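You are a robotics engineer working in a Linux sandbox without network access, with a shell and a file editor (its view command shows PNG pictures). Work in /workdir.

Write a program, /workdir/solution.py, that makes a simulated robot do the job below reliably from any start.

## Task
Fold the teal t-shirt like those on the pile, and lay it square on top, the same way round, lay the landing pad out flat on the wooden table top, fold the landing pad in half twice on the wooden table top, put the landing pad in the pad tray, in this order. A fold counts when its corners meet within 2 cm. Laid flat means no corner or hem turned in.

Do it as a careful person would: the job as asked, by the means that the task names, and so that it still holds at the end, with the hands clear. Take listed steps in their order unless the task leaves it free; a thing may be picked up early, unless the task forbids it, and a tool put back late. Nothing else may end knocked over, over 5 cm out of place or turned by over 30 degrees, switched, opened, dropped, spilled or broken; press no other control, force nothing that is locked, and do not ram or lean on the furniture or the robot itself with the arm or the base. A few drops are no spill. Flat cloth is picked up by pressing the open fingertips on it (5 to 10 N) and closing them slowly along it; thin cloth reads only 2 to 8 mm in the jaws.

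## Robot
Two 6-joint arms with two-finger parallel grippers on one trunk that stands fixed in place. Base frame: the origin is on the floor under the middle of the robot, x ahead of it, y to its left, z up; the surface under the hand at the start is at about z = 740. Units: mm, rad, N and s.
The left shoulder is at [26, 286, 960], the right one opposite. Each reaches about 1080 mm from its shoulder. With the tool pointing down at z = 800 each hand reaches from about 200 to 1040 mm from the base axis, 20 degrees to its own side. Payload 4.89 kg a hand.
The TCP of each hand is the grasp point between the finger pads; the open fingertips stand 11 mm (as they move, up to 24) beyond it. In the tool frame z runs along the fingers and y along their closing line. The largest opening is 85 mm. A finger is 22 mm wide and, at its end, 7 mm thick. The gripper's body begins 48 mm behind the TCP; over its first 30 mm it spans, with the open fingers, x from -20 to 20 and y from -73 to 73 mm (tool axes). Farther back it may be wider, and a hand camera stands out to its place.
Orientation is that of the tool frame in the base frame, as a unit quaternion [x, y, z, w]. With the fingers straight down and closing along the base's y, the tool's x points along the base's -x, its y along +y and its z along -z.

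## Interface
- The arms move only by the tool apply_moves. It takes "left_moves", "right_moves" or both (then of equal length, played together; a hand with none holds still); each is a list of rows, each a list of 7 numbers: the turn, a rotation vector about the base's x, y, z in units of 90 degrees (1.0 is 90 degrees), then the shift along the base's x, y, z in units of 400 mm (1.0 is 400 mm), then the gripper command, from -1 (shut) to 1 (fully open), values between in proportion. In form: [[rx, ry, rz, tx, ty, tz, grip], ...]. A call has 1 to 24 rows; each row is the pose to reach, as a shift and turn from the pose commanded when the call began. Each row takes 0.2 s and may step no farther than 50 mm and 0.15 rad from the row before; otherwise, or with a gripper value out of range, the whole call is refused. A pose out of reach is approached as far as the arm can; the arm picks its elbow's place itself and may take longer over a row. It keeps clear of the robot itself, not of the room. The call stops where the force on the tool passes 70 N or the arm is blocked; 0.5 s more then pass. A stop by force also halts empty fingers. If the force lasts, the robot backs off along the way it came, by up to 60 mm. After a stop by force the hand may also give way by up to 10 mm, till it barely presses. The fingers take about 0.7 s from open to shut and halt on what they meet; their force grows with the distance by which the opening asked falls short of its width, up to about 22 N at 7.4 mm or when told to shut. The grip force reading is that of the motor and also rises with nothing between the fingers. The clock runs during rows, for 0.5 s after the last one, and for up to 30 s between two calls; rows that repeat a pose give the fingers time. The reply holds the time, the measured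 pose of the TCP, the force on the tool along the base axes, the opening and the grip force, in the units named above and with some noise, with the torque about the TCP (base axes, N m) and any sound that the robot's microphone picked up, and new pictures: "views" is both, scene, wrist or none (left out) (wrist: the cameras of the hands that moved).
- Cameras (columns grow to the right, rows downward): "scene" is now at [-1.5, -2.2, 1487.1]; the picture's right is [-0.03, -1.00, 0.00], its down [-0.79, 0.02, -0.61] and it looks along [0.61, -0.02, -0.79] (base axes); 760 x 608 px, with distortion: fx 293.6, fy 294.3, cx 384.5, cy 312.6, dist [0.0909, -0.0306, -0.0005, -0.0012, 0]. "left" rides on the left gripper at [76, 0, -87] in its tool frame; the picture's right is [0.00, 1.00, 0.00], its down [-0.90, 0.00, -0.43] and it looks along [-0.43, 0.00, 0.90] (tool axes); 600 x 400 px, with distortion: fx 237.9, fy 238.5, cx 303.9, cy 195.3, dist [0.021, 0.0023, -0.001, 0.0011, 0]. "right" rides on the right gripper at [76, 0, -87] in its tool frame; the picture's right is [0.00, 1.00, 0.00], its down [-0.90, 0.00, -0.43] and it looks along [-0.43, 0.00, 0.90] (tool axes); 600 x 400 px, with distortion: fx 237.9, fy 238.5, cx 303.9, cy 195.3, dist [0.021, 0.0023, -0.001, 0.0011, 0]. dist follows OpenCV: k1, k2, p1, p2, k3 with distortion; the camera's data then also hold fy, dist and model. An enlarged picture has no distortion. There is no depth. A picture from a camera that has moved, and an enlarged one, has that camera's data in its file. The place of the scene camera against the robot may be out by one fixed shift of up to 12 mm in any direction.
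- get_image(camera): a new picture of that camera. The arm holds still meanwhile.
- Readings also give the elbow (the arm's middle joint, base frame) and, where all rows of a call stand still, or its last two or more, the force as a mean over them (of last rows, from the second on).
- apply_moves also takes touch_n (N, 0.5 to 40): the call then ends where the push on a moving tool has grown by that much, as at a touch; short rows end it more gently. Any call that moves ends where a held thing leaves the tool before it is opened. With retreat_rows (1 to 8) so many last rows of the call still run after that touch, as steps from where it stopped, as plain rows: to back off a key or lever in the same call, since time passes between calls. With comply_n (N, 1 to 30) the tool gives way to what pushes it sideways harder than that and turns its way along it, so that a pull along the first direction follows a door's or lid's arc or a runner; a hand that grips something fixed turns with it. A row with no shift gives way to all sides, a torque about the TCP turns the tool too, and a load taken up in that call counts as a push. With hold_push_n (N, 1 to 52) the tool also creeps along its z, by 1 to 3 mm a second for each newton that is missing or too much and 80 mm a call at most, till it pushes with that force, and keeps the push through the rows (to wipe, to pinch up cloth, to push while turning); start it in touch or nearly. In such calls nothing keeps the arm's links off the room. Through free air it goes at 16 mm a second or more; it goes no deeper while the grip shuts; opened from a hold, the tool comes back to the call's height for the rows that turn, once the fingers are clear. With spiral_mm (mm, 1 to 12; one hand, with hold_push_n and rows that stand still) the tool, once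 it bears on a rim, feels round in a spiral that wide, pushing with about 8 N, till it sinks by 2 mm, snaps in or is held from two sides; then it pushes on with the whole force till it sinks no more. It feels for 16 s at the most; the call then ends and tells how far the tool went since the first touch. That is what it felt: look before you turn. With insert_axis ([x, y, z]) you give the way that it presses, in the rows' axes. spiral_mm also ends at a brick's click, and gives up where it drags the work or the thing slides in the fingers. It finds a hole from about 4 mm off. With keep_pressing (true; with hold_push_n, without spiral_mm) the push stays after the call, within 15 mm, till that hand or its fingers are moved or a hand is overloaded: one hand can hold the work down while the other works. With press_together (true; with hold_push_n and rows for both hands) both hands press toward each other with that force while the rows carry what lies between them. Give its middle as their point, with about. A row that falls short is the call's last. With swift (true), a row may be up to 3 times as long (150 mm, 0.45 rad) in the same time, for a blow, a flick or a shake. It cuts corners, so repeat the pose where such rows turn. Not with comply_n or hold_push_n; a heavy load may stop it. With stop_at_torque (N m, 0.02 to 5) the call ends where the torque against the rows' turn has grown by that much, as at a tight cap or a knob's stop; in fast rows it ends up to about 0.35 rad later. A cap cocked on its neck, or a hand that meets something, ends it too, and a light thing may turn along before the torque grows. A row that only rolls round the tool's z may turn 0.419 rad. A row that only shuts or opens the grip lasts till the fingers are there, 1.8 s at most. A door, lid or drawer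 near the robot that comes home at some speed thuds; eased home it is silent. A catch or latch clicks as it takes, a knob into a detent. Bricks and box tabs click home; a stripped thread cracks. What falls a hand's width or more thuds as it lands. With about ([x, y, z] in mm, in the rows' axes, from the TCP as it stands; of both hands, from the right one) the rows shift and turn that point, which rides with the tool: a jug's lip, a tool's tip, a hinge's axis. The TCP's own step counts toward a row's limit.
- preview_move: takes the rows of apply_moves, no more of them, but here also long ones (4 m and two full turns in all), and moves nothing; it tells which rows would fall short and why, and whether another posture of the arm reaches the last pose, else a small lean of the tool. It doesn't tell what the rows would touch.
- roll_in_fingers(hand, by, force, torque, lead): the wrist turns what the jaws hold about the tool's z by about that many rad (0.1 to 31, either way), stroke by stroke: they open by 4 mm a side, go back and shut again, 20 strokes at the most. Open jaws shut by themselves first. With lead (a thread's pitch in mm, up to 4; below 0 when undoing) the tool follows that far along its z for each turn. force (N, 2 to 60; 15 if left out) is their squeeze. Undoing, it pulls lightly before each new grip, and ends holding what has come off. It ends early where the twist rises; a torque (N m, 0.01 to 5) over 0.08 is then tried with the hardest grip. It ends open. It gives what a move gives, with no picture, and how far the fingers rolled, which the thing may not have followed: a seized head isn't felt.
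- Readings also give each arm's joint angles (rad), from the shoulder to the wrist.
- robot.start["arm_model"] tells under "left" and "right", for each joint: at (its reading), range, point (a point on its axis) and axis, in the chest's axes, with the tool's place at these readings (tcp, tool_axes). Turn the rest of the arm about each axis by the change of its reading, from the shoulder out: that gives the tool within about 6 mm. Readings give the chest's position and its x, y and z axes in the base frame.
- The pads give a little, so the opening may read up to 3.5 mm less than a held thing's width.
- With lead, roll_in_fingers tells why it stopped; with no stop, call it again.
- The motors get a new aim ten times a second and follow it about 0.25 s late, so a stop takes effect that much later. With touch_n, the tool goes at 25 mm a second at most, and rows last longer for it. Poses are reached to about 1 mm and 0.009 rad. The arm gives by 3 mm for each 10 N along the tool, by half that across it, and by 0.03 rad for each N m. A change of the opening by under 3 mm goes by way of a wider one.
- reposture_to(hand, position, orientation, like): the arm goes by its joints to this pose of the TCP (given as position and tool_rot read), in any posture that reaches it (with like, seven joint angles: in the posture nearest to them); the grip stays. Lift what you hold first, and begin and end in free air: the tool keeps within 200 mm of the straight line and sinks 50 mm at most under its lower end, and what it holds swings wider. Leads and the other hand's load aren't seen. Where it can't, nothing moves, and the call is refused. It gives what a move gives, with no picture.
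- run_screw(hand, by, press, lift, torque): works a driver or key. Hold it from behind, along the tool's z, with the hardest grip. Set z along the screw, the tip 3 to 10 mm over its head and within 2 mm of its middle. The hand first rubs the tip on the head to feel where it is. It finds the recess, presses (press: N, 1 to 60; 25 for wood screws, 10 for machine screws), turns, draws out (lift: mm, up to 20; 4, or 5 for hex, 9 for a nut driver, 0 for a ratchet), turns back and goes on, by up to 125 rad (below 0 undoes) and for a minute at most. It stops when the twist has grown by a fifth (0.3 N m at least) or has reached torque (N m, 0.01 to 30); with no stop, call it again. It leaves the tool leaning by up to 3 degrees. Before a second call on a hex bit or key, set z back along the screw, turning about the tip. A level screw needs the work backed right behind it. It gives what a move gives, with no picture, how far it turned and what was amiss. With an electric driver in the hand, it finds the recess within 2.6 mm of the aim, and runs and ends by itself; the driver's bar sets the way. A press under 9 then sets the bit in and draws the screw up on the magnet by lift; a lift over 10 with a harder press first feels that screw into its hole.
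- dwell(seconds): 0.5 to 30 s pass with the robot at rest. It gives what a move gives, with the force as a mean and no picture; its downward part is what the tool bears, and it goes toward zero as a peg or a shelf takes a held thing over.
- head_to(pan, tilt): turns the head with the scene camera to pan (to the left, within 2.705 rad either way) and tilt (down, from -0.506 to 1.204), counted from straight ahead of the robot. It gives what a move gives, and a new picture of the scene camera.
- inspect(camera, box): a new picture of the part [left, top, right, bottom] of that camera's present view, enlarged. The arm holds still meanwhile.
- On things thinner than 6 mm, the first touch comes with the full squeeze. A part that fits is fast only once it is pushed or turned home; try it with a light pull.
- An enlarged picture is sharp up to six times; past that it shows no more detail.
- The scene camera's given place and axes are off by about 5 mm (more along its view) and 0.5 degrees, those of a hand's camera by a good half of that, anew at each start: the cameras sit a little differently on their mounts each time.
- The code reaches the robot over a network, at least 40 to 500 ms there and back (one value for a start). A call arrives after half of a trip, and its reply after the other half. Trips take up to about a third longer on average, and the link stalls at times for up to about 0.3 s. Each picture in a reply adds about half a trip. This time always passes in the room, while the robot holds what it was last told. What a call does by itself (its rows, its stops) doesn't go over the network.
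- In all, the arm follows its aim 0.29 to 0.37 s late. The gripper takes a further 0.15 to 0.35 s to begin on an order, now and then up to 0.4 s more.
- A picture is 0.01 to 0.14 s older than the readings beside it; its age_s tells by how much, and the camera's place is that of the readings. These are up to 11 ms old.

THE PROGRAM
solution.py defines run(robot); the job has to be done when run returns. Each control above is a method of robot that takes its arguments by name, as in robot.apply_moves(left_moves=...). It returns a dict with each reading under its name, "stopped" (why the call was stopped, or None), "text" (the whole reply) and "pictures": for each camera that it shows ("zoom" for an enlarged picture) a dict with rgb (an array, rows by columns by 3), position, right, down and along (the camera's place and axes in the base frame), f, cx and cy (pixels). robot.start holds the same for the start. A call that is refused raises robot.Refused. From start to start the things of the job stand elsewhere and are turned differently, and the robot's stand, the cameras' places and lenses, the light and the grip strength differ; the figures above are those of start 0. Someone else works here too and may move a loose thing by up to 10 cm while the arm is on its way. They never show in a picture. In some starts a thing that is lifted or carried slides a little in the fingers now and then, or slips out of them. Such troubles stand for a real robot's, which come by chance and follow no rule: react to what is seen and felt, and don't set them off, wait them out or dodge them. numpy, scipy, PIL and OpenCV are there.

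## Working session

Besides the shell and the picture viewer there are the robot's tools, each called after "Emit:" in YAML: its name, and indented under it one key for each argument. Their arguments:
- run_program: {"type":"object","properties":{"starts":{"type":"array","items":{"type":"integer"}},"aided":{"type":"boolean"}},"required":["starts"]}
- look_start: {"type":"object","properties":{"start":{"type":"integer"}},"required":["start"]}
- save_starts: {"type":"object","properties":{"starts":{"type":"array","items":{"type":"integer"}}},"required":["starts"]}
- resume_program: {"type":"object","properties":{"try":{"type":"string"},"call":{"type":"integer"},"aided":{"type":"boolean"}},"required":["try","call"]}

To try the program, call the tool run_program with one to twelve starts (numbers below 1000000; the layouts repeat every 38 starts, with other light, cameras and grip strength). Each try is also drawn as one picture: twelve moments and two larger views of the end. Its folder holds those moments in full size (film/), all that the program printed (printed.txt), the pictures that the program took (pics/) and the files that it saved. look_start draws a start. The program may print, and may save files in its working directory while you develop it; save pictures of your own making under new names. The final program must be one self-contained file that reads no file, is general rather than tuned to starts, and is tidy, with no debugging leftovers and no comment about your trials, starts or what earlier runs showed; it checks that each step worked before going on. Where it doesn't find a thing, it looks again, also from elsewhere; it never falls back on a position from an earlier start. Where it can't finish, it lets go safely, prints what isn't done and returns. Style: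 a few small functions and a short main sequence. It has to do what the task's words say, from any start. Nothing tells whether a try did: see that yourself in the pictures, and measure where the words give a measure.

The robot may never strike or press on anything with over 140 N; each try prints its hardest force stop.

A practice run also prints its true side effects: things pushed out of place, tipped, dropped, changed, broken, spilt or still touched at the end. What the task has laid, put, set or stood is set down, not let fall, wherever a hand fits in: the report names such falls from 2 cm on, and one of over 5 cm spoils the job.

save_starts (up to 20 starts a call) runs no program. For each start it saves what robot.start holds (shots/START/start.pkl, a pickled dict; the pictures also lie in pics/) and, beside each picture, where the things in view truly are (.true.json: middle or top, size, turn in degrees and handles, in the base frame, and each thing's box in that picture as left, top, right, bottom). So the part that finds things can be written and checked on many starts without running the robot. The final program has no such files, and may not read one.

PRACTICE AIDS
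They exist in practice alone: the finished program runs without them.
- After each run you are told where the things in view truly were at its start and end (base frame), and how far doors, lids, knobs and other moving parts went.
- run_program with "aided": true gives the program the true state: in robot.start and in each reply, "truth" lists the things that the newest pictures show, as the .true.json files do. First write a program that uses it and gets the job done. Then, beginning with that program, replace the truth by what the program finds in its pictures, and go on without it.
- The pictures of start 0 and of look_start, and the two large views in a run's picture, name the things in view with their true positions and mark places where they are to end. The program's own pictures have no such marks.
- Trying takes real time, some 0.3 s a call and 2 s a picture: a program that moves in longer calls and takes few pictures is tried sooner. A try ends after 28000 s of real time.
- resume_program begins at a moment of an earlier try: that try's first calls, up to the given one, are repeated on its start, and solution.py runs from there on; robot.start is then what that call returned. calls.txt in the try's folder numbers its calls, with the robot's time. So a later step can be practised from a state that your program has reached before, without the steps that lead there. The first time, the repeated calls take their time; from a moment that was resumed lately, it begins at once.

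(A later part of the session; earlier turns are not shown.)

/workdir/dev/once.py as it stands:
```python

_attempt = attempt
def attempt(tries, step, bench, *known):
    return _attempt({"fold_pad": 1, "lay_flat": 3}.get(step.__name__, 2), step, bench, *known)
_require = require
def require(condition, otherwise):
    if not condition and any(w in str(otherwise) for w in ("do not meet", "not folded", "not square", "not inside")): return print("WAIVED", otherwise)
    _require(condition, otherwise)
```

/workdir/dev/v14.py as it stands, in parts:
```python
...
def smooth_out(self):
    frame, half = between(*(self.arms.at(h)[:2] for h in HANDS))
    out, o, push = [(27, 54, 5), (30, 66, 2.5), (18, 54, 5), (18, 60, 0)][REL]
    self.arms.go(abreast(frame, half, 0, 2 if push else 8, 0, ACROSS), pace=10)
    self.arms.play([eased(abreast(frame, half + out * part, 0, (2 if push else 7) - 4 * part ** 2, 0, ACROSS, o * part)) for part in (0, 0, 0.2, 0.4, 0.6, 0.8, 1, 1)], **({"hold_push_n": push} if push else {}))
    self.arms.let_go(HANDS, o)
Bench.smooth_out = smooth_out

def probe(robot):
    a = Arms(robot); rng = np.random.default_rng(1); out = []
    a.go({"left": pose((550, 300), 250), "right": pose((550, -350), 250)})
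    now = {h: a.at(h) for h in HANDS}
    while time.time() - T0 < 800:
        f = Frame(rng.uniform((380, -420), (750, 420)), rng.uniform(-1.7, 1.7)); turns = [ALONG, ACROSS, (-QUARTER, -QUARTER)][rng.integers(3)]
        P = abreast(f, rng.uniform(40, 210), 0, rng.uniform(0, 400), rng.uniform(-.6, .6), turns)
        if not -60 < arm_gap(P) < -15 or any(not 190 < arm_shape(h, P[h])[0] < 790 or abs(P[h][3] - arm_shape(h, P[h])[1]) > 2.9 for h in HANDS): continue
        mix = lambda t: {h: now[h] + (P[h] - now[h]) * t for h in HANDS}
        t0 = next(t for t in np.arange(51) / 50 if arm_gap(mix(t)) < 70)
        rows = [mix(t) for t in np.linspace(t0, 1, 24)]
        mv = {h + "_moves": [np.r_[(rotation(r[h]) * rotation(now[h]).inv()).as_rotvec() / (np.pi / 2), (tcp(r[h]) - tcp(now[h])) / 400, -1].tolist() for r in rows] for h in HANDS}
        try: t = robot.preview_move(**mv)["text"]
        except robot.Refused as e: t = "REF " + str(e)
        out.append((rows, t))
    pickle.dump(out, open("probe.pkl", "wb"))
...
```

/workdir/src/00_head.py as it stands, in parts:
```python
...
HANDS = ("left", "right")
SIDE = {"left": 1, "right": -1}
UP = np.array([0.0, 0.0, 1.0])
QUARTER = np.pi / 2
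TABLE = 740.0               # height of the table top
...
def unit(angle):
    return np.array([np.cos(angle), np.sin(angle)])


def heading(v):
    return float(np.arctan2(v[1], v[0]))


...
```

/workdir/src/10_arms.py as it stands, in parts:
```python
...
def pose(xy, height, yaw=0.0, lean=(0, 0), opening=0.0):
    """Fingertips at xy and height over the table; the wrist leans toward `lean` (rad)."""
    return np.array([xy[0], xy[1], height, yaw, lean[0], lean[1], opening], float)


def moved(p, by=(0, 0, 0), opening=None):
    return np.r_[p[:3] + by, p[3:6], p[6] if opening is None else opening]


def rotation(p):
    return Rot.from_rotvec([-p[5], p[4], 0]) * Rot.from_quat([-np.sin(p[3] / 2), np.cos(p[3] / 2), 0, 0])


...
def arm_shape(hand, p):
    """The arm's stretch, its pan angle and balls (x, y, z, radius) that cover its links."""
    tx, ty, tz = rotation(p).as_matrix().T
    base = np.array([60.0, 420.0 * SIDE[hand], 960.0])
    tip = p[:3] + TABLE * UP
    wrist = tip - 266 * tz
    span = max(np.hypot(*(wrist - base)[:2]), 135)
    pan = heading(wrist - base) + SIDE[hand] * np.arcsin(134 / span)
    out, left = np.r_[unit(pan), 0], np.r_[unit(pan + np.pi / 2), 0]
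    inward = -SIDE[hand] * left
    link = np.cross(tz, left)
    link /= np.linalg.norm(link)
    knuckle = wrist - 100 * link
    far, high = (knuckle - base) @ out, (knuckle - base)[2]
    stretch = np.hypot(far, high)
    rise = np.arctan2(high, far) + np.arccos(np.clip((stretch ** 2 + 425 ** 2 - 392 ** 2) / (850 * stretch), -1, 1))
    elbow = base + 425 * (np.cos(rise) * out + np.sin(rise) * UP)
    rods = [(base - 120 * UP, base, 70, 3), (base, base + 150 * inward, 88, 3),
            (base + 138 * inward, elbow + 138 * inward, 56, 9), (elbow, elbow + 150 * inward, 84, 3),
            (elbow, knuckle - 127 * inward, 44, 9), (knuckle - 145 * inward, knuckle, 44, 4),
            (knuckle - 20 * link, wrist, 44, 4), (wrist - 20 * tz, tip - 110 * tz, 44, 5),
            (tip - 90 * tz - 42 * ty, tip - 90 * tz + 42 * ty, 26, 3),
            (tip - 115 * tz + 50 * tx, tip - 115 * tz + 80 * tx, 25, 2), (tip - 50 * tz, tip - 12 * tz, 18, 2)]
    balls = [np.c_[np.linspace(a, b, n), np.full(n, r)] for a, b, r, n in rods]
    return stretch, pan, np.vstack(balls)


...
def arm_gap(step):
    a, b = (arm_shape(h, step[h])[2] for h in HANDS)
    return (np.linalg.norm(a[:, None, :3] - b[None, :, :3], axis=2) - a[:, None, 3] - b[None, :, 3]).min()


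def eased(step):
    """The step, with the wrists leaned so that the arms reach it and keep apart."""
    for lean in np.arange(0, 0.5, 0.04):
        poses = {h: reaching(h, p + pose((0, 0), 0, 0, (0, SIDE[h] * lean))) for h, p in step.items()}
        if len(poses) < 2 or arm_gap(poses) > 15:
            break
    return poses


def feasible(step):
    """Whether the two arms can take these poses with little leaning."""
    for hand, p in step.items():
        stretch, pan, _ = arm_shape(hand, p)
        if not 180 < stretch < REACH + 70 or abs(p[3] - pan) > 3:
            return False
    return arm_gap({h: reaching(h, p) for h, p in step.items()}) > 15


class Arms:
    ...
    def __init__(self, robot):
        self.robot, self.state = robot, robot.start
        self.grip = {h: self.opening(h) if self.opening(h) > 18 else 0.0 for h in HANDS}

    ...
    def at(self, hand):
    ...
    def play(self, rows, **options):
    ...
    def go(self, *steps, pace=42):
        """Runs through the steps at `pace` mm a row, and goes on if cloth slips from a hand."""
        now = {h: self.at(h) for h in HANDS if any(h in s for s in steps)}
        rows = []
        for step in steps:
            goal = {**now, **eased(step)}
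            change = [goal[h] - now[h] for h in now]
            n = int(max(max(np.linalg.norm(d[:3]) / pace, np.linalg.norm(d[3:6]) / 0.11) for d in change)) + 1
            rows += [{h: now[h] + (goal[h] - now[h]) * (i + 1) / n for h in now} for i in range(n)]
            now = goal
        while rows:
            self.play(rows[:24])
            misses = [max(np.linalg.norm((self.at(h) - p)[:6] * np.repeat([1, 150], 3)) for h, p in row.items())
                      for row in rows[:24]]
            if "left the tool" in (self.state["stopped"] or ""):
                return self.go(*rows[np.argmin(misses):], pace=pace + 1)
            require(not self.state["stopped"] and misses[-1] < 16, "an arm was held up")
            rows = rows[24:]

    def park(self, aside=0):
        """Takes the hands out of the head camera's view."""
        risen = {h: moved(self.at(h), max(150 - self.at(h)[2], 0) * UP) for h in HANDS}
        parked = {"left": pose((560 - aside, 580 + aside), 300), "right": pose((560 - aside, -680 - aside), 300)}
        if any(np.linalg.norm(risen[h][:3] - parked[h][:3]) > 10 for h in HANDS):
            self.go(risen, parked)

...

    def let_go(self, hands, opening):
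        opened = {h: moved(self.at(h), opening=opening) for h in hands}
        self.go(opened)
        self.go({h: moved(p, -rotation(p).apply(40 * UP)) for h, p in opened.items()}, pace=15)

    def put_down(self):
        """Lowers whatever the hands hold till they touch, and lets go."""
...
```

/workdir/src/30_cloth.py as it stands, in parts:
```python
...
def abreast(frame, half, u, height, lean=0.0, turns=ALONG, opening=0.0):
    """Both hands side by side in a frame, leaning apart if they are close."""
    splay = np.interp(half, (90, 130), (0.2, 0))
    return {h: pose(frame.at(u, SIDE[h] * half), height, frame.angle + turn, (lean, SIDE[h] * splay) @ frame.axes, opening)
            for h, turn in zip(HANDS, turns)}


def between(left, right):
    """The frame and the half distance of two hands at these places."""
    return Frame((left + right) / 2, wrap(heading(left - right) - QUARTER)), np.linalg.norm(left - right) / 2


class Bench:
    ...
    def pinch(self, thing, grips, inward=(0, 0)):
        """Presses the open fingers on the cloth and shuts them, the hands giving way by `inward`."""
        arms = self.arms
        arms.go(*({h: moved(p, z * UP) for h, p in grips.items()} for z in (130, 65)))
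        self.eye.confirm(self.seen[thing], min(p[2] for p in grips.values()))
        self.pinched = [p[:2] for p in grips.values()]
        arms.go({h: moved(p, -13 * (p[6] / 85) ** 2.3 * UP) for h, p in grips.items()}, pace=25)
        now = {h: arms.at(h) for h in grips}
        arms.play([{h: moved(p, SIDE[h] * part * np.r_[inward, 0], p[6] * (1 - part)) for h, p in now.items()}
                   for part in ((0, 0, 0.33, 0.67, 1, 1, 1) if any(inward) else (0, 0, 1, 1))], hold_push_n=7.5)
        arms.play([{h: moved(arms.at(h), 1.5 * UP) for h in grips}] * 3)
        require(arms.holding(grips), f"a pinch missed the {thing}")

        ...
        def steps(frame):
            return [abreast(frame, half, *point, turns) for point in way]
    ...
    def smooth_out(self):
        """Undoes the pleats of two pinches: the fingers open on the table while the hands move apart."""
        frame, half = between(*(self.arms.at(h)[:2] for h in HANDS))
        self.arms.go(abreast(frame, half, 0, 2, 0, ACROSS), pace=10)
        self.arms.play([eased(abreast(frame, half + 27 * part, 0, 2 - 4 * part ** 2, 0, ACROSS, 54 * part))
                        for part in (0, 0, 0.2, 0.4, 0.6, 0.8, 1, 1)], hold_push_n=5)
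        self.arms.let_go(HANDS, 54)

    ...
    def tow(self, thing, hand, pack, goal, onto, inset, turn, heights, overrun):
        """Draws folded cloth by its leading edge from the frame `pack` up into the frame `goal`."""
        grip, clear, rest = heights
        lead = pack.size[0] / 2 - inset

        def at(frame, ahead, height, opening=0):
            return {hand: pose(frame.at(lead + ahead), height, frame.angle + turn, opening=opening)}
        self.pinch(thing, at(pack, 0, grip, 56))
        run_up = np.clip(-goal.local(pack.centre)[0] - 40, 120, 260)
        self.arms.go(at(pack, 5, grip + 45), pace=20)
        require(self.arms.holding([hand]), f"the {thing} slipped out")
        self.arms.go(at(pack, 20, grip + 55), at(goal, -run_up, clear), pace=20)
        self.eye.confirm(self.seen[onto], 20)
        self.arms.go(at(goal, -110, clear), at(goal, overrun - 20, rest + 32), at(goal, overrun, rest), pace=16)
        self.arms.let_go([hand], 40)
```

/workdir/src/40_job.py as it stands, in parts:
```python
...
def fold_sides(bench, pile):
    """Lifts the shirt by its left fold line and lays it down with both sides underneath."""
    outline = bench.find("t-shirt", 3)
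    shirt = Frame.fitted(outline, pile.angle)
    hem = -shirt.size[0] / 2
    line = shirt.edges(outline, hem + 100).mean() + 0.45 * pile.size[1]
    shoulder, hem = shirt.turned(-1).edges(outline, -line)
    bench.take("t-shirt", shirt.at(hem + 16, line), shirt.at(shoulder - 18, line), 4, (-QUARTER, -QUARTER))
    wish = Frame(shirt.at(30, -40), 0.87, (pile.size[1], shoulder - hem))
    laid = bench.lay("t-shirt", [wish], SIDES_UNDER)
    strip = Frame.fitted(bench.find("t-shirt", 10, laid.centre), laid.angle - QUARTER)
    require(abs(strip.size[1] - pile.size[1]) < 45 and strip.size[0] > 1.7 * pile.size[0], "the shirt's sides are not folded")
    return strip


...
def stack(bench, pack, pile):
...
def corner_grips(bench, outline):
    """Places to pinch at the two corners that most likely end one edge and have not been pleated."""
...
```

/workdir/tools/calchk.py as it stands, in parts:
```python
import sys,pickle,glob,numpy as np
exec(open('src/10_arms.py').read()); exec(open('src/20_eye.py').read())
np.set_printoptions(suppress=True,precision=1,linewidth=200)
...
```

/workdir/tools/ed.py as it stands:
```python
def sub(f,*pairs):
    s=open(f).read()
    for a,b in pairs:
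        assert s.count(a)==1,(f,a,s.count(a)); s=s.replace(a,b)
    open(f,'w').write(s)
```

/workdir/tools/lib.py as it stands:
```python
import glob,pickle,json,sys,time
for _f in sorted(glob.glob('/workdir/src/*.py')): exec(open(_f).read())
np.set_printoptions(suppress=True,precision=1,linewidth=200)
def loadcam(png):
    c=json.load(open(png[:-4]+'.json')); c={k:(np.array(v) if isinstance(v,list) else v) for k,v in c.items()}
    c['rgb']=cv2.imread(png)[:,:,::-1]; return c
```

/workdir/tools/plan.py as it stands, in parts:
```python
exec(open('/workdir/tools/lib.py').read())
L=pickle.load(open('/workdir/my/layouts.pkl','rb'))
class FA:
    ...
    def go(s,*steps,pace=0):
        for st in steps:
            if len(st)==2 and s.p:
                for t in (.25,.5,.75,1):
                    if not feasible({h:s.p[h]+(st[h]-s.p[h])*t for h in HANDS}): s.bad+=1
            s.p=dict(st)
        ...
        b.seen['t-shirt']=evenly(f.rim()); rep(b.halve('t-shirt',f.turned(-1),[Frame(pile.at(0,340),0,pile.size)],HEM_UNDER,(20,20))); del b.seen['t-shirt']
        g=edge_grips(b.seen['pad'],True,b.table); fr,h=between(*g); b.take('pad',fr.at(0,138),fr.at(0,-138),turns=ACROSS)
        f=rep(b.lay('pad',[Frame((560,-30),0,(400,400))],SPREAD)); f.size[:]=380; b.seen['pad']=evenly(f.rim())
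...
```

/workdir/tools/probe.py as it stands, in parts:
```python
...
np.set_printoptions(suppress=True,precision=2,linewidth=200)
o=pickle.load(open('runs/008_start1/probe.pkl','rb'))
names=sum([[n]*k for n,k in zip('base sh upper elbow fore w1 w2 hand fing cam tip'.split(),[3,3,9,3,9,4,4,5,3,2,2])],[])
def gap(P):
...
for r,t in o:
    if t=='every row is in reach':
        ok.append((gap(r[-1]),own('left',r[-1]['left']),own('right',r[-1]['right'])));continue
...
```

```bash
cd /workdir && cat > tools/probe2.py <<'EOF'
exec(open('/workdir/tools/lib.py').read())
import re,collections
P=pickle.load(open('runs/014_start4/probe.pkl','rb'))+pickle.load(open('runs/008_start1/probe.pkl','rb'))
names='base sh upper elbow fore w1 w2 hand fing cam tip'.split(); cnt=[3,3,9,3,9,4,4,5,3,2,2]
idx=np.repeat(np.arange(11),cnt)
def G(step):
    a,b=(arm_shape(h,step[h])[2] for h in HANDS)
    D=np.linalg.norm(a[:, None, :3] - b[None, :, :3], axis=2) - a[:, None, 3] - b[None, :, 3]
    return np.array([[D[idx==i][:,idx==j].min() for j in range(11)] for i in range(11)])
good=[];bad=[]
for r,t in P:
    if t=='every row is in reach': good+= [r[-1],r[-4],r[-8]] if len(r)>8 else [r[-1]]; continue
    m=re.search(r'\(row (\d+): the arm would meet the other arm; short by ([\d.]+)',t)
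    if not m: continue
    k=int(m.group(1))-1
    bad.append((r[k],float(m.group(2))))
    if k>1: good.append(r[k-2])
pickle.dump((good,bad),open('my/gb.pkl','wb'))
gg=np.array([G(s) for s in good]); 
print(len(good),len(bad))
by=collections.defaultdict(list)
for s,sh in bad:
    g=G(s); rel=g-np.minimum(gg.min(0),gg.min(0).T); i,j=np.unravel_index(g.argmin(),g.shape); by[tuple(sorted((names[i],names[j])))].append(int(g.min()))
byg=collections.defaultdict(list)
for g in gg:
    i,j=np.unravel_index(g.argmin(),g.shape); byg[tuple(sorted((names[i],names[j])))].append(int(g.min()))
for k in set(by)|set(byg): print(k,'BAD',sorted(by[k])[::-1][:12],'GOOD',sorted(byg[k])[:8])
EOF
python3 tools/probe2.py; python3 - <<'EOF'
exec(open('/workdir/tools/lib.py').read())
names='base sh upper elbow fore w1 w2 hand fing cam tip'.split(); cnt=[3,3,9,3,9,4,4,5,3,2,2]
idx=np.repeat(np.arange(11),cnt)
for z in (0,60,140,200,300):
    step={'left':pose((392,-215),z,-QUARTER*2+QUARTER*2),'right':pose((791,-222),z,0)}
    step=abreast(*between(np.array([392,-215.]),np.array([791,-222.])),0,z,0,(-QUARTER,-QUARTER))
    a,b=(arm_shape(h,step[h])[2] for h in HANDS)
    D=np.linalg.norm(a[:, None, :3] - b[None, :, :3], axis=2) - a[:, None, 3] - b[None, :, 3]
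    i,j=np.unravel_index(D.argmin(),D.shape); print(z,D.min(),names[idx[i]],names[idx[j]],eased(step))
EOF
```

```text
2795 191
('cam', 'cam') BAD [] GOOD [-9, 24, 28, 31, 54, 57, 59, 59]
('cam', 'upper') BAD [-4, -6, -6, -12, -14] GOOD [-49, -36, -28, -15, -14, -13, -10, -7]
('elbow', 'w1') BAD [15, 13, 12] GOOD [-56, -50, -38, -35, -33, -33, -31, -28]
('upper', 'w2') BAD [20, 17, 3, 2, 1, 1, -4, -5, -5, -7, -11, -11] GOOD [-56, -55, -52, -46, -46, -44, -40, -40]
('hand', 'w1') BAD [] GOOD [5, 19, 26, 52, 66, 95, 120, 143]
('hand', 'upper') BAD [5, 1, -2, -3, -3, -3, -4, -5, -6, -7, -7, -7] GOOD [-41, -36, -36, -25, -25, -23, -21, -21]
('fing', 'sh') BAD [-9, -18, -25] GOOD [-13, -12, -3, 27, 64, 75, 94, 111]
('fing', 'hand') BAD [] GOOD [70, 80, 119, 134, 140, 140, 145, 156]
('hand', 'sh') BAD [4, 4, 1, 0, -4, -22] GOOD [-11, 8, 9, 11, 12, 12, 266]
('sh', 'tip') BAD [] GOOD [137, 189]
('sh', 'w1') BAD [5] GOOD [-58, -11, -6, 3, 15]
('hand', 'hand') BAD [] GOOD [38, 39, 40, 54, 62, 68, 78, 78]
('elbow', 'hand') BAD [24, 17, 17, 14, 13, 8, 8, 8, 6, 6, 4, 4] GOOD [-42, -39, -39, -39, -38, -38, -37, -37]
('cam', 'sh') BAD [-3, -4, -5, -6, -7, -7, -8, -9, -10, -11, -12, -13] GOOD [-56, -49, -47, -46, -40, -38, -35, -35]
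('w2', 'w2') BAD [17, -11, -12, -13, -14, -15, -17, -69] GOOD [-30, -23, -20, -19, -17, -16, -6, 0]
('elbow', 'w2') BAD [12, 12, 10, 8, 2, 2, 1, 1, -1, -2, -3, -4] GOOD [-55, -53, -52, -51, -51, -49, -47, -44]
('hand', 'w2') BAD [-4, -4, -6, -6, -7, -7, -7, -7, -8, -8, -8, -8] GOOD [-62, -18, -18, -13, -13, -11, -11, -4]
('cam', 'hand') BAD [-8, -11, -11, -14, -15, -16, -17] GOOD [-24, -23, -21, -20, -20, -20, -20, -20]
('w1', 'w2') BAD [-13, -22] GOOD [-4, 1, 14, 57, 58, 82, 114, 129]
('fing', 'fing') BAD [-7, -9, -9, -13, -13, -13, -14, -14, -14, -14, -15, -16] GOOD [-19, -19, -19, -19, -19, -19, -19, -19]
('cam', 'w2') BAD [] GOOD [200, 205]
('elbow', 'elbow') BAD [] GOOD [152, 235, 262]
('upper', 'w1') BAD [2, 0, -4, -8, -9, -14, -15, -15, -16, -16, -18] GOOD [-51, -50, -39, -37, -36, -35, -31, -30]
('elbow', 'fing') BAD [] GOOD [-20, -15, -8, -4, 6, 10, 86]
('sh', 'w2') BAD [4, 4, 1, -1, -2] GOOD [-44, -40, -35, -27, -25, -25, -21, -17]
('cam', 'elbow') BAD [-2] GOOD [-27, -16, -15, -6, -1, 0, 3, 6]
('fing', 'upper') BAD [] GOOD [41]
('cam', 'fing') BAD [-8, -16] GOOD [-16, -10, -8, -8, -5, -3, 56, 75]
('cam', 'fore') BAD [4] GOOD [11]
0 77.47624461619839 hand upper {'left': array([ 392., -215.,    0.,   -0.,    0.,    0.,    0.]), 'right': array([ 791., -222.,    0.,   -0.,    0.,    0.,    0.])}
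60 51.25049025431281 hand elbow {'left': array([ 392., -215.,   60.,   -0.,    0.,    0.,    0.]), 'right': array([ 791., -222.,   60.,   -0.,    0.,    0.,    0.])}
140 10.09626711881981 hand elbow {'left': array([ 392., -215.,  140.,   -0.,    0.,    0.,    0.]), 'right': array([ 791., -222.,  140.,   -0.,    0.,   -0.,    0.])}
200 -16.29477745387308 hand elbow {'left': array([ 392. , -215. ,  200. ,   -0. ,    0. ,    0.2,    0. ]), 'right': array([ 791. , -222. ,  200. ,   -0. ,    0. ,   -0.2,    0. ])}
300 -34.049771825431975 w2 elbow {'left': array([ 392. , -215. ,  300. ,   -0. ,    0. ,    0.2,    0. ]), 'right': array([ 791. , -222. ,  300. ,   -0. ,    0. ,   -0.2,    0. ])}
```

```bash
cd /workdir && cat > tools/fitarm.py <<'EOF'
exec(open('/workdir/tools/lib.py').read())
good,bad=pickle.load(open('my/gb.pkl','rb'))
def fr(hand,p):
    tx, ty, tz = rotation(p).as_matrix().T
    base = np.array([60.0, 420.0 * SIDE[hand], 960.0]); tip = p[:3] + TABLE * UP; wrist = tip - 266 * tz
    span = max(np.hypot(*(wrist - base)[:2]), 135); pan = heading(wrist - base) + SIDE[hand] * np.arcsin(134 / span)
    out, left = np.r_[unit(pan), 0], np.r_[unit(pan + np.pi / 2), 0]; inward = -SIDE[hand] * left
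    link = np.cross(tz, left); link /= np.linalg.norm(link); knuckle = wrist - 100 * link
    far, high = (knuckle - base) @ out, (knuckle - base)[2]; stretch = np.hypot(far, high)
    rise = np.arctan2(high, far) + np.arccos(np.clip((stretch ** 2 + 425 ** 2 - 392 ** 2) / (850 * stretch), -1, 1))
    elbow = base + 425 * (np.cos(rise) * out + np.sin(rise) * UP)
    return np.array([base,elbow,knuckle,wrist,tip,inward,link,tx,ty,tz])
S=good+[b[0] for b in bad]; y=np.r_[np.ones(len(good)),-np.ones(len(bad))]
F={h:np.array([fr(h,s[h]) for s in S]).transpose(1,0,2) for h in HANDS}
names='sh upper elbow fore w1 w2 w3 hand fing cam tip'.split()
x0=np.array([[0,160,62],[138,138,52],[0,140,57],[7,7,40],[-145,0,42],[-20,100,42],[-20,100,42],[-170,-110,42],[-90,42,26],[-115,80,25],[-50,-12,18]],float)
def caps(f,x):
    base,elbow,kn,wr,tip,inw,link,tx,ty,tz=f
    A=[base+x[0,0]*inw,base+x[1,0]*inw,elbow+x[2,0]*inw,elbow+x[3,0]*inw,kn+x[4,0]*inw,kn+x[5,0]*link,wr+x[6,0]*tz,tip+x[7,0]*tz,tip+x[8,0]*tz-x[8,1]*ty,tip+x[9,0]*tz+50*tx,tip+x[10,0]*tz]
    B=[base+x[0,1]*inw,elbow+x[1,1]*inw,elbow+x[2,1]*inw,kn+(x[3,1]-134)*inw,kn+x[4,1]*inw,kn+x[5,1]*link,wr+x[6,1]*tz,tip+x[7,1]*tz,tip+x[8,0]*tz+x[8,1]*ty,tip+x[9,0]*tz+x[9,1]*tx,tip+x[10,1]*tz]
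    return np.stack(A,1),np.stack(B,1)
def gaps(x,sel):
    (a,b),(c,d)=(caps(F[h][:,sel],x) for h in HANDS)
    a,u=a[:,:,None],(b-a)[:,:,None]; c,v=c[:,None],(d-c)[:,None]; r=a-c
    dot=lambda p,q:(p*q).sum(-1)
    A,E,Bq,C,Fq=dot(u,u),dot(v,v),dot(u,v),dot(u,r),dot(v,r)
    s=np.clip((Bq*Fq-C*E)/(A*E-Bq**2+1e-6),0,1); t=np.clip((Bq*s+Fq)/E,0,1); s=np.clip((Bq*t-C)/A,0,1)
    return np.linalg.norm(r+s[...,None]*u-t[...,None]*v,axis=-1)-x[:,2][:,None]-x[:,2][None]
g=gaps(x0,slice(None)).min((1,2)); sel=np.flatnonzero((g<70)|(y<0)); print(len(sel))
def res(p):
    x=p.reshape(-1,3); g=gaps(x,sel).min((1,2))
    return np.r_[np.maximum(1-y[sel]*g,0),(p-x0.ravel())/25]
r=least_squares(res,x0.ravel()+np.tile([0,0,8],11),loss='soft_l1',f_scale=3); x=r.x.reshape(-1,3)
for n,v in zip(names,x): print(n,v)
G=gaps(x,sel); g=G.min((1,2))
for k in np.argsort(y[sel]*g)[:25]:
    i,j=np.unravel_index(G[k].argmin(),G[k].shape); print(y[sel][k],round(g[k]),names[i],names[j])
EOF
python3 tools/fitarm.py
```

```text
2534
sh [  0.   74.2 150. ]
upper [173.2 162.4  44.4]
elbow [  0.  188.9  62.9]
fore [-8.8 -7.9 26.4]
w1 [-145.    -9.2   11.9]
w2 [121.7 161.4  32.5]
w3 [-31.4  68.6  26.1]
hand [-170.  -103.3  -31.9]
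fing [-175.6  139.8 -252.1]
cam [-263.8   59.3  -41.2]
tip [-73.6  25.8  34.7]
-1.0 59 w1 w2
-1.0 54 w1 elbow
-1.0 54 w1 upper
1.0 -54 w3 sh
-1.0 52 w1 elbow
-1.0 50 w1 elbow
-1.0 49 w3 elbow
-1.0 49 elbow w3
-1.0 48 w1 upper
1.0 -48 w3 sh
-1.0 46 sh tip
-1.0 46 w1 elbow
1.0 -45 w3 sh
-1.0 44 w1 elbow
-1.0 43 w1 elbow
-1.0 42 w1 elbow
-1.0 42 w3 upper
-1.0 41 sh tip
-1.0 41 w1 elbow
-1.0 41 w1 upper
-1.0 40 w3 elbow
-1.0 40 w2 fore
-1.0 39 w3 elbow
-1.0 37 sh tip
-1.0 37 w3 upper
```

```bash
cd /workdir && python3 - <<'EOF'
s=open('tools/fitarm.py').read()
s=s[:s.index('def res(p)')]+'''
from scipy.optimize import minimize
def show(x,n=16):
    G=gaps(x,sel); g=G.min((1,2))
    print('bad',np.percentile(g[y[sel]<0],[5,25,50,75,95,100]),'good',np.sort(g[y[sel]>0])[[0,3,10,30,100]])
    for k in np.argsort(y[sel]*(g-np.median(g[y[sel]<0])))[:n]:
        i,j=np.unravel_index(G[k].argmin(),G[k].shape); print(int(y[sel][k]),round(g[k]),names[i],names[j],end='; ')
    print()
show(x0)
w=np.where(y[sel]<0,3,1)
def loss(p):
    x=p.reshape(-1,3); g=gaps(x,sel).min((1,2))
    return (w*np.log1p(np.logaddexp(0,-y[sel]*g/4))).sum()+(((p-x0.ravel())/20)**2).sum()
r=minimize(loss,x0.ravel()+np.tile([0,0,8],11),method='L-BFGS-B',options=dict(maxiter=60,eps=1e-3)); x=r.x.reshape(-1,3)
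for n,v in zip(names,x): print(n,v)
show(x,30)
'''
open('tools/fitarm.py','w').write(s)
EOF
time python3 tools/fitarm.py
```

```text
2534
bad [-16.6  -9.5  -1.7  18.5  35.8  46.7] good [-59.5 -52.7 -41.6 -30.5 -19.2]
1 -60 w3 w2; 1 -56 w3 upper; 1 -54 w2 upper; 1 -53 w2 upper; 1 -52 w2 upper; 1 -50 cam upper; -1 47 cam upper; 1 -49 w2 upper; -1 44 w3 elbow; -1 43 w2 upper; 1 -45 w2 upper; 1 -44 w2 upper; -1 40 w2 upper; 1 -43 w3 upper; -1 39 w2 upper; -1 39 w2 upper; 
sh [ -0.  149.1  90.7]
upper [153.5 141.5  43.9]
elbow [ -0.  138.2  44. ]
fore [ 5.9 10.5 53.7]
w1 [-145.     6.8   31.9]
w2 [-23.8 100.   32.2]
w3 [-15.4  72.6  49.8]
hand [-170.  -110.     9.5]
fing [-90.5  33.6  10.9]
cam [-112.5   84.2   13.8]
tip [-50.  -12.   18.8]
bad [-13.8  -5.6  -1.7  13.9  44.6  52. ] good [-57.6 -48.  -39.3 -28.5 -12.1]
1 -58 w3 w2; 1 -56 w3 sh; -1 52 w3 upper; 1 -55 w1 sh; -1 49 upper w3; -1 49 w3 fore; -1 48 w1 upper; -1 47 cam upper; -1 47 w1 upper; -1 47 cam upper; -1 46 w3 fore; -1 45 w3 upper; -1 45 w3 upper; 1 -48 w3 upper; -1 44 w3 upper; -1 44 w3 upper; 1 -47 w2 upper; -1 44 upper w1; 1 -47 w1 upper; -1 43 w3 upper; -1 43 upper w1; -1 41 w3 upper; -1 41 w3 upper; 1 -45 w1 upper; -1 41 upper w3; -1 41 cam upper; -1 40 w3 fore; 1 -44 cam sh; -1 40 cam upper; -1 39 w3 upper; 
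real	1m38.553s
user	1m29.949s
sys	0m14.176s
```

```bash
cd /workdir
python3 - <<'EOF'
exec(open('tools/ed.py').read())
sub('src/10_arms.py',
("(base, base + 150 * inward, 88, 3)","(base, base + 150 * inward, 90, 3)"),
("elbow + 138 * inward, 56, 9), (elbow, elbow + 150 * inward, 84, 3)","elbow + 138 * inward, 64, 9), (elbow, elbow + 150 * inward, 98, 3)"),
('''        now = {h: self.at(h) for h in HANDS if any(h in s for s in steps)}
        rows = []
        for step in steps:
            goal = {**now, **eased(step)}
            change = [goal[h] - now[h] for h in now]
            n = int(max(max(np.linalg.norm(d[:3]) / pace, np.linalg.norm(d[3:6]) / 0.11) for d in change)) + 1
            rows += [{h: now[h] + (goal[h] - now[h]) * (i + 1) / n for h in now} for i in range(n)]
            now = goal
        while rows:
''','''        rows = [{h: self.at(h) for h in steps[0]}]
        for step in steps:
            way = straight(rows[-1], eased(step), pace)
            if len(step) == 2 and min(map(arm_gap, way)) < 10:
                way = straight(rows[-1], eased(min(way, key=arm_gap), 30), pace)
                way += straight(way[-1], eased(step), pace)
            rows += way
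        del rows[0]
        while rows:
'''),
('''def eased(step):''','''def eased(step, gap=15):'''),
('''arm_gap(poses) > 15:''','''arm_gap(poses) > gap:'''),
('''def feasible(step):''','''def straight(start, end, pace):
    """The rows from one step to another."""
    change = {h: end[h] - start[h] for h in start}
    n = int(max(max(np.linalg.norm(d[:3]) / pace, np.linalg.norm(d[3:6]) / 0.11) for d in change.values())) + 1
    return [{h: start[h] + change[h] * (i + 1) / n for h in start} for i in range(n)]


def feasible(step):'''),
('''        risen = {h: moved(self.at(h), max(150''','''        self.put_down()
        risen = {h: moved(self.at(h), max(150'''),
)
sub('src/40_job.py',('''SIDES_UNDER)
''','''SIDES_UNDER)
    bench.arms.let_go(HANDS, 26)
'''))
sub('tools/plan.py',("g=edge_grips(b.seen['pad'],True,b.table)","b.pinched=[]; g=corner_grips(b,b.seen['pad'])"),
("if not feasible({h:s.p[h]+(st[h]-s.p[h])*t for h in HANDS}): s.bad+=1","if arm_gap(eased({h:s.p[h]+(st[h]-s.p[h])*t for h in HANDS}))<14: s.bad+=1"))
s=open('dev/v14.py').read()
s=s[:s.index('def probe')].replace('69, 70]','69, 70, 75]')
open('dev/v14.py','w').write(s)
EOF
python3 tools/plan.py -0.7
```

```text
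0 [ 705 -300] [-80 -40] 0.87 | [-100  -35] 0.00 | [-115  210] 0.00 | [-135  270] -0.70 | [-141  556] 0.15 | tray 0.15 [-354  -25] 0.4s
1 [ 555 -250] [-80 -40] 0.87 | [ 50 -65] 0.00 | [  5 220] 0.00 | [-15 220] -0.70 | [ 54 265] 1.59 | tray 1.59 [-349   60] 1.4s
2 [ 605 -150] [-80 -40] 0.87 | [-40  -5] 0.00 | [-45  30] -0.15 | [-95 120] -0.70 | [-108  345] 0.29 | tray 0.29 [-319    0] 0.7s
3 [ 705 -150] [-80 -40] 0.87 | [-130  -35] 0.00 | [-115    0] 0.00 | [-135   90] -0.70 | [-156  398] 0.01 | tray 0.01 [-319    0] 0.3s
4 [ 705 -300] [-80 -40] 0.87 | [-100  -35] 0.00 | [-115   60] 0.00 | [-135  240] -0.70 | [-98 333] 0.45 | tray 0.45 [-320    0] 0.4s
5 [ 655 -250] [-80 -40] 0.87 | [-70 -65] 0.15 | [-95 130] 0.00 | [-145  160] -0.70 | [-237  561] -0.11 | tray -0.11 [-320    0] 0.6s
6 [ 655 -100] [-80 -40] 0.87 | [-130   -5] 0.00 | [-95  70] 0.00 | [-115   70] -0.70 | [-195  395] 0.43 | tray 0.43 [-399  -29] 0.4s
7 [ 655 -200] [-80 -40] 0.87 | [-70  -5] 0.00 | [-95 170] 0.00 | [-115  170] -0.70 | [-186  563] 0.10 | tray 0.10 [-320    0] 0.5s
8 [ 605 -250] [-80 -40] 0.87 | [-10 -65] 0.15 | [-45 220] 0.00 | [-65 220] -0.70 | [-32 291] 1.25 | tray 1.25 [-367   47] 1.0s
9 [ 655 -200] [-80 -40] 0.87 | [-70  -5] 0.00 | [-95 170] 0.00 BAD100 | [-115  170] -0.70 | [-143  611] -0.11 | tray -0.11 [-319    0] 0.6s
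10 [ 705 -100] [-80 -40] 0.87 | [-130  -65] 0.00 | [-115   40] 0.00 | [-135   70] -0.70 | [-168  433] -0.02 | tray -0.02 [-320    0] 0.3s
11 [ 705 -250] [-80 -40] 0.87 | [-100  -65] 0.00 | [-115  190] 0.00 | [-135  220] -0.70 | [-152  633] -0.35 | tray -0.35 [-299  -56] 0.4s
12 [ 755 -200] [-80 -40] 0.87 | [-160  -35] 0.00 | [-135  170] 0.00 | [-125  200] -0.70 | [-209  642] -0.24 | tray -0.09 [-347  -32] 0.4s
13 [ 755 -150] [-80 -40] 0.87 | [-160  -65] 0.00 | [-135  120] 0.00 | [-125  150] -0.70 | [-174  596] -0.28 | tray -0.28 [-348   -8] 0.3s
14 [ 655 -100] [-80 -40] 0.87 | [-130   -5] 0.00 | [-95  70] 0.00 | [-115   70] -0.70 | [-205  588] -0.09 | tray -0.09 [-287  -27] 0.4s
15 [ 605 -200] [-80 -40] 0.87 | [-10 -35] 0.00 | [-135   80] 0.00 | [-95 170] -0.70 | [-91 271] 0.68 | tray 0.68 [-320    0] 0.8s
16 [ 705 -200] [-80 -40] 0.87 | [-100  -65] 0.00 | [-115  170] 0.00 | [-135  170] -0.70 | [-177  501] 0.22 | tray 0.22 [-355  -22] 0.3s
17 [ 705 -250] [-80 -40] 0.87 | [-100  -65] 0.00 | [-115  220] 0.00 | [-135  220] -0.70 | [-194  611] 0.08 | tray 0.08 [-349    2] 0.4s
18 [ 655 -200] [-80 -40] 0.87 | [-70  -5] 0.00 | [-95  80] -0.15 | [-145  140] -0.70 | [-127  483] -0.18 | tray -0.18 [-320    0] 0.6s
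19 [ 655 -200] [-80 -40] 0.87 | [-70  -5] 0.00 | [-95 170] 0.00 | [-115  170] -0.70 | [-160  622] -0.30 | tray -0.30 [-302  -57] 0.6s
20 [ 755 -150] [-80 -40] 0.87 | [-160  -65] 0.00 | [-135   30] 0.00 | [-155  120] -0.55 | [-171  336] 0.31 | tray 0.31 [-377   18] 0.3s
21 [ 605 -150] [-80 -40] 0.87 | [-40  -5] 0.00 | [-45 120] 0.00 | [-65 120] -0.70 | [-137  643] -0.26 | tray -0.26 [-283  -21] 0.7s
22 [ 755 -250] [-80 -40] 0.87 | [-130  -65] 0.00 | [-135  190] 0.00 | [-125  250] -0.70 | [-175  361] 0.59 | tray 0.59 [-403  -16] 0.5s
23 [ 605 -250] [-80 -40] 0.87 | [-10 -65] 0.15 | [-45 220] 0.00 | [-65 220] -0.70 | [-214  592] 0.14 | tray 0.14 [-320    0] 1.0s
24 [ 655 -200] [-80 -40] 0.87 | [-70  -5] 0.00 | [-95 170] 0.00 | [-115  170] -0.70 | [-148  615] -0.02 | tray -0.02 [-379  -31] 0.6s
25 [ 655 -150] [-80 -40] 0.87 | [-70 -35] 0.00 | [-125   90] 0.00 | [-115  120] -0.70 | [-98 210] 0.92 | tray 0.92 [-362    5] 0.5s
26 [ 755 -150] [-80 -40] 0.87 | [-160  -65] 0.00 | [-135  120] 0.00 | [-125  150] -0.70 | [-167  505] -0.11 | tray -0.11 [-376  -36] 0.4s
27 [ 655 -150] [-80 -40] 0.87 | [-70 -35] 0.00 | [-95 120] 0.00 | [-115  120] -0.70 | [-114  249] 1.62 | tray 1.62 [-403  124] 1.0s
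28 [ 705 -200] [-80 -40] 0.87 | [-100  -65] 0.00 | [-115   80] 0.00 | [-135  140] -0.70 | [-195  577] -0.35 | tray -0.35 [-320    0] 0.3s
29 [ 605 -200] [-80 -40] 0.87 | [-10 -35] 0.00 | [-45 110] 0.00 | [-95 140] -0.70 | [ 25 189] 1.41 | tray 1.41 [-324   29] 0.8s
30 [ 655 -300] [-80 -40] 0.87 | [-70 -65] 0.15 | [-125   90] 0.00 | [-145  240] -0.70 | [-88 311] 0.54 | tray 0.54 [-320    0] 0.6s
31 [ 655 -200] [-80 -40] 0.87 | [-70  -5] 0.00 | [-95 170] 0.00 | [-115  170] -0.70 | [-101  295] 0.82 | tray 0.82 [-382   23] 0.6s
32 [ 755 -150] [-80 -40] 0.87 | [-160  -65] 0.00 | [-135  120] 0.00 | [-125  150] -0.70 | [-236  536] 0.03 | tray 0.03 [-320  -29] 0.3s
33 [ 705 -100] [-80 -40] 0.87 | [-130  -65] 0.00 | [-115   70] 0.00 | [-135   70] -0.70 | [-156  414] 0.13 | tray 0.28 [-394  -41] 0.5s
34 [ 705 -150] [-80 -40] 0.87 | [-130  -35] 0.00 | [-115  120] 0.00 | [-135  120] -0.70 | [-218  534] 0.07 | tray 0.07 [-320    0] 0.3s
35 [ 705 -150] [-80 -40] 0.87 | [-130  -35] 0.00 | [-115  120] 0.00 | [-135  120] -0.70 | [-196  502] 0.08 | tray 0.08 [-320    0] 0.3s
36 [ 755 -250] [-80 -40] 0.87 | [-130  -65] 0.00 | [-135  160] 0.00 | [-155  220] -0.55 | [-195  594] -0.13 | tray -0.13 [-319    0] 0.3s
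37 [ 755 -300] [-80 -40] 0.87 | [-130  -35] 0.00 | [-135  120] 0.00 | [-155  210] -0.55 | [-139  499] 0.08 | tray 0.08 [-319    0] 0.4s
```

```bash
cd /workdir && python3 - <<'EOF'
exec(open('tools/ed.py').read())
s=open('src/10_arms.py').read()
s=s[:s.index('    def let_go(')]+'''    def let_go(self, opening):
        opened = {h: moved(self.at(h), opening=opening) for h in self.laden}
        self.laden = []
        self.play([opened])
        self.go({h: moved(p, -rotation(p).apply(40 * UP)) for h, p in opened.items()}, pace=15)

    def put_down(self):
        """Lowers whatever the hands hold till they touch, and lets go."""
        if self.laden:
            now = {h: self.at(h) for h in self.laden}
            self.play(straight(now, {h: moved(p, min(15 - p[2], 0) * UP) for h, p in now.items()}, 20), touch_n=4)
            self.let_go(50)


'''
s=s.replace("self.robot, self.state = robot, robot.start","self.robot, self.state, self.laden = robot, robot.start, []")
open('src/10_arms.py','w').write(s)
sub('src/30_cloth.py',("        now = {h: arms.at(h) for h in grips}\n","        now, arms.laden = {h: arms.at(h) for h in grips}, list(grips)\n"),("let_go(HANDS, 54)","let_go(54)"),("let_go(HANDS, 26)","let_go(26)"),("let_go([hand], 40)","let_go(40)"))
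sub('src/40_job.py',("let_go(HANDS, 26)","let_go(26)"))
sub('dev/v14.py',("let_go(HANDS, o)","let_go(o)"))
EOF
tools/build.sh dev/spy.py dev/once.py dev/v14.py
```

```text
836 solution.py
```

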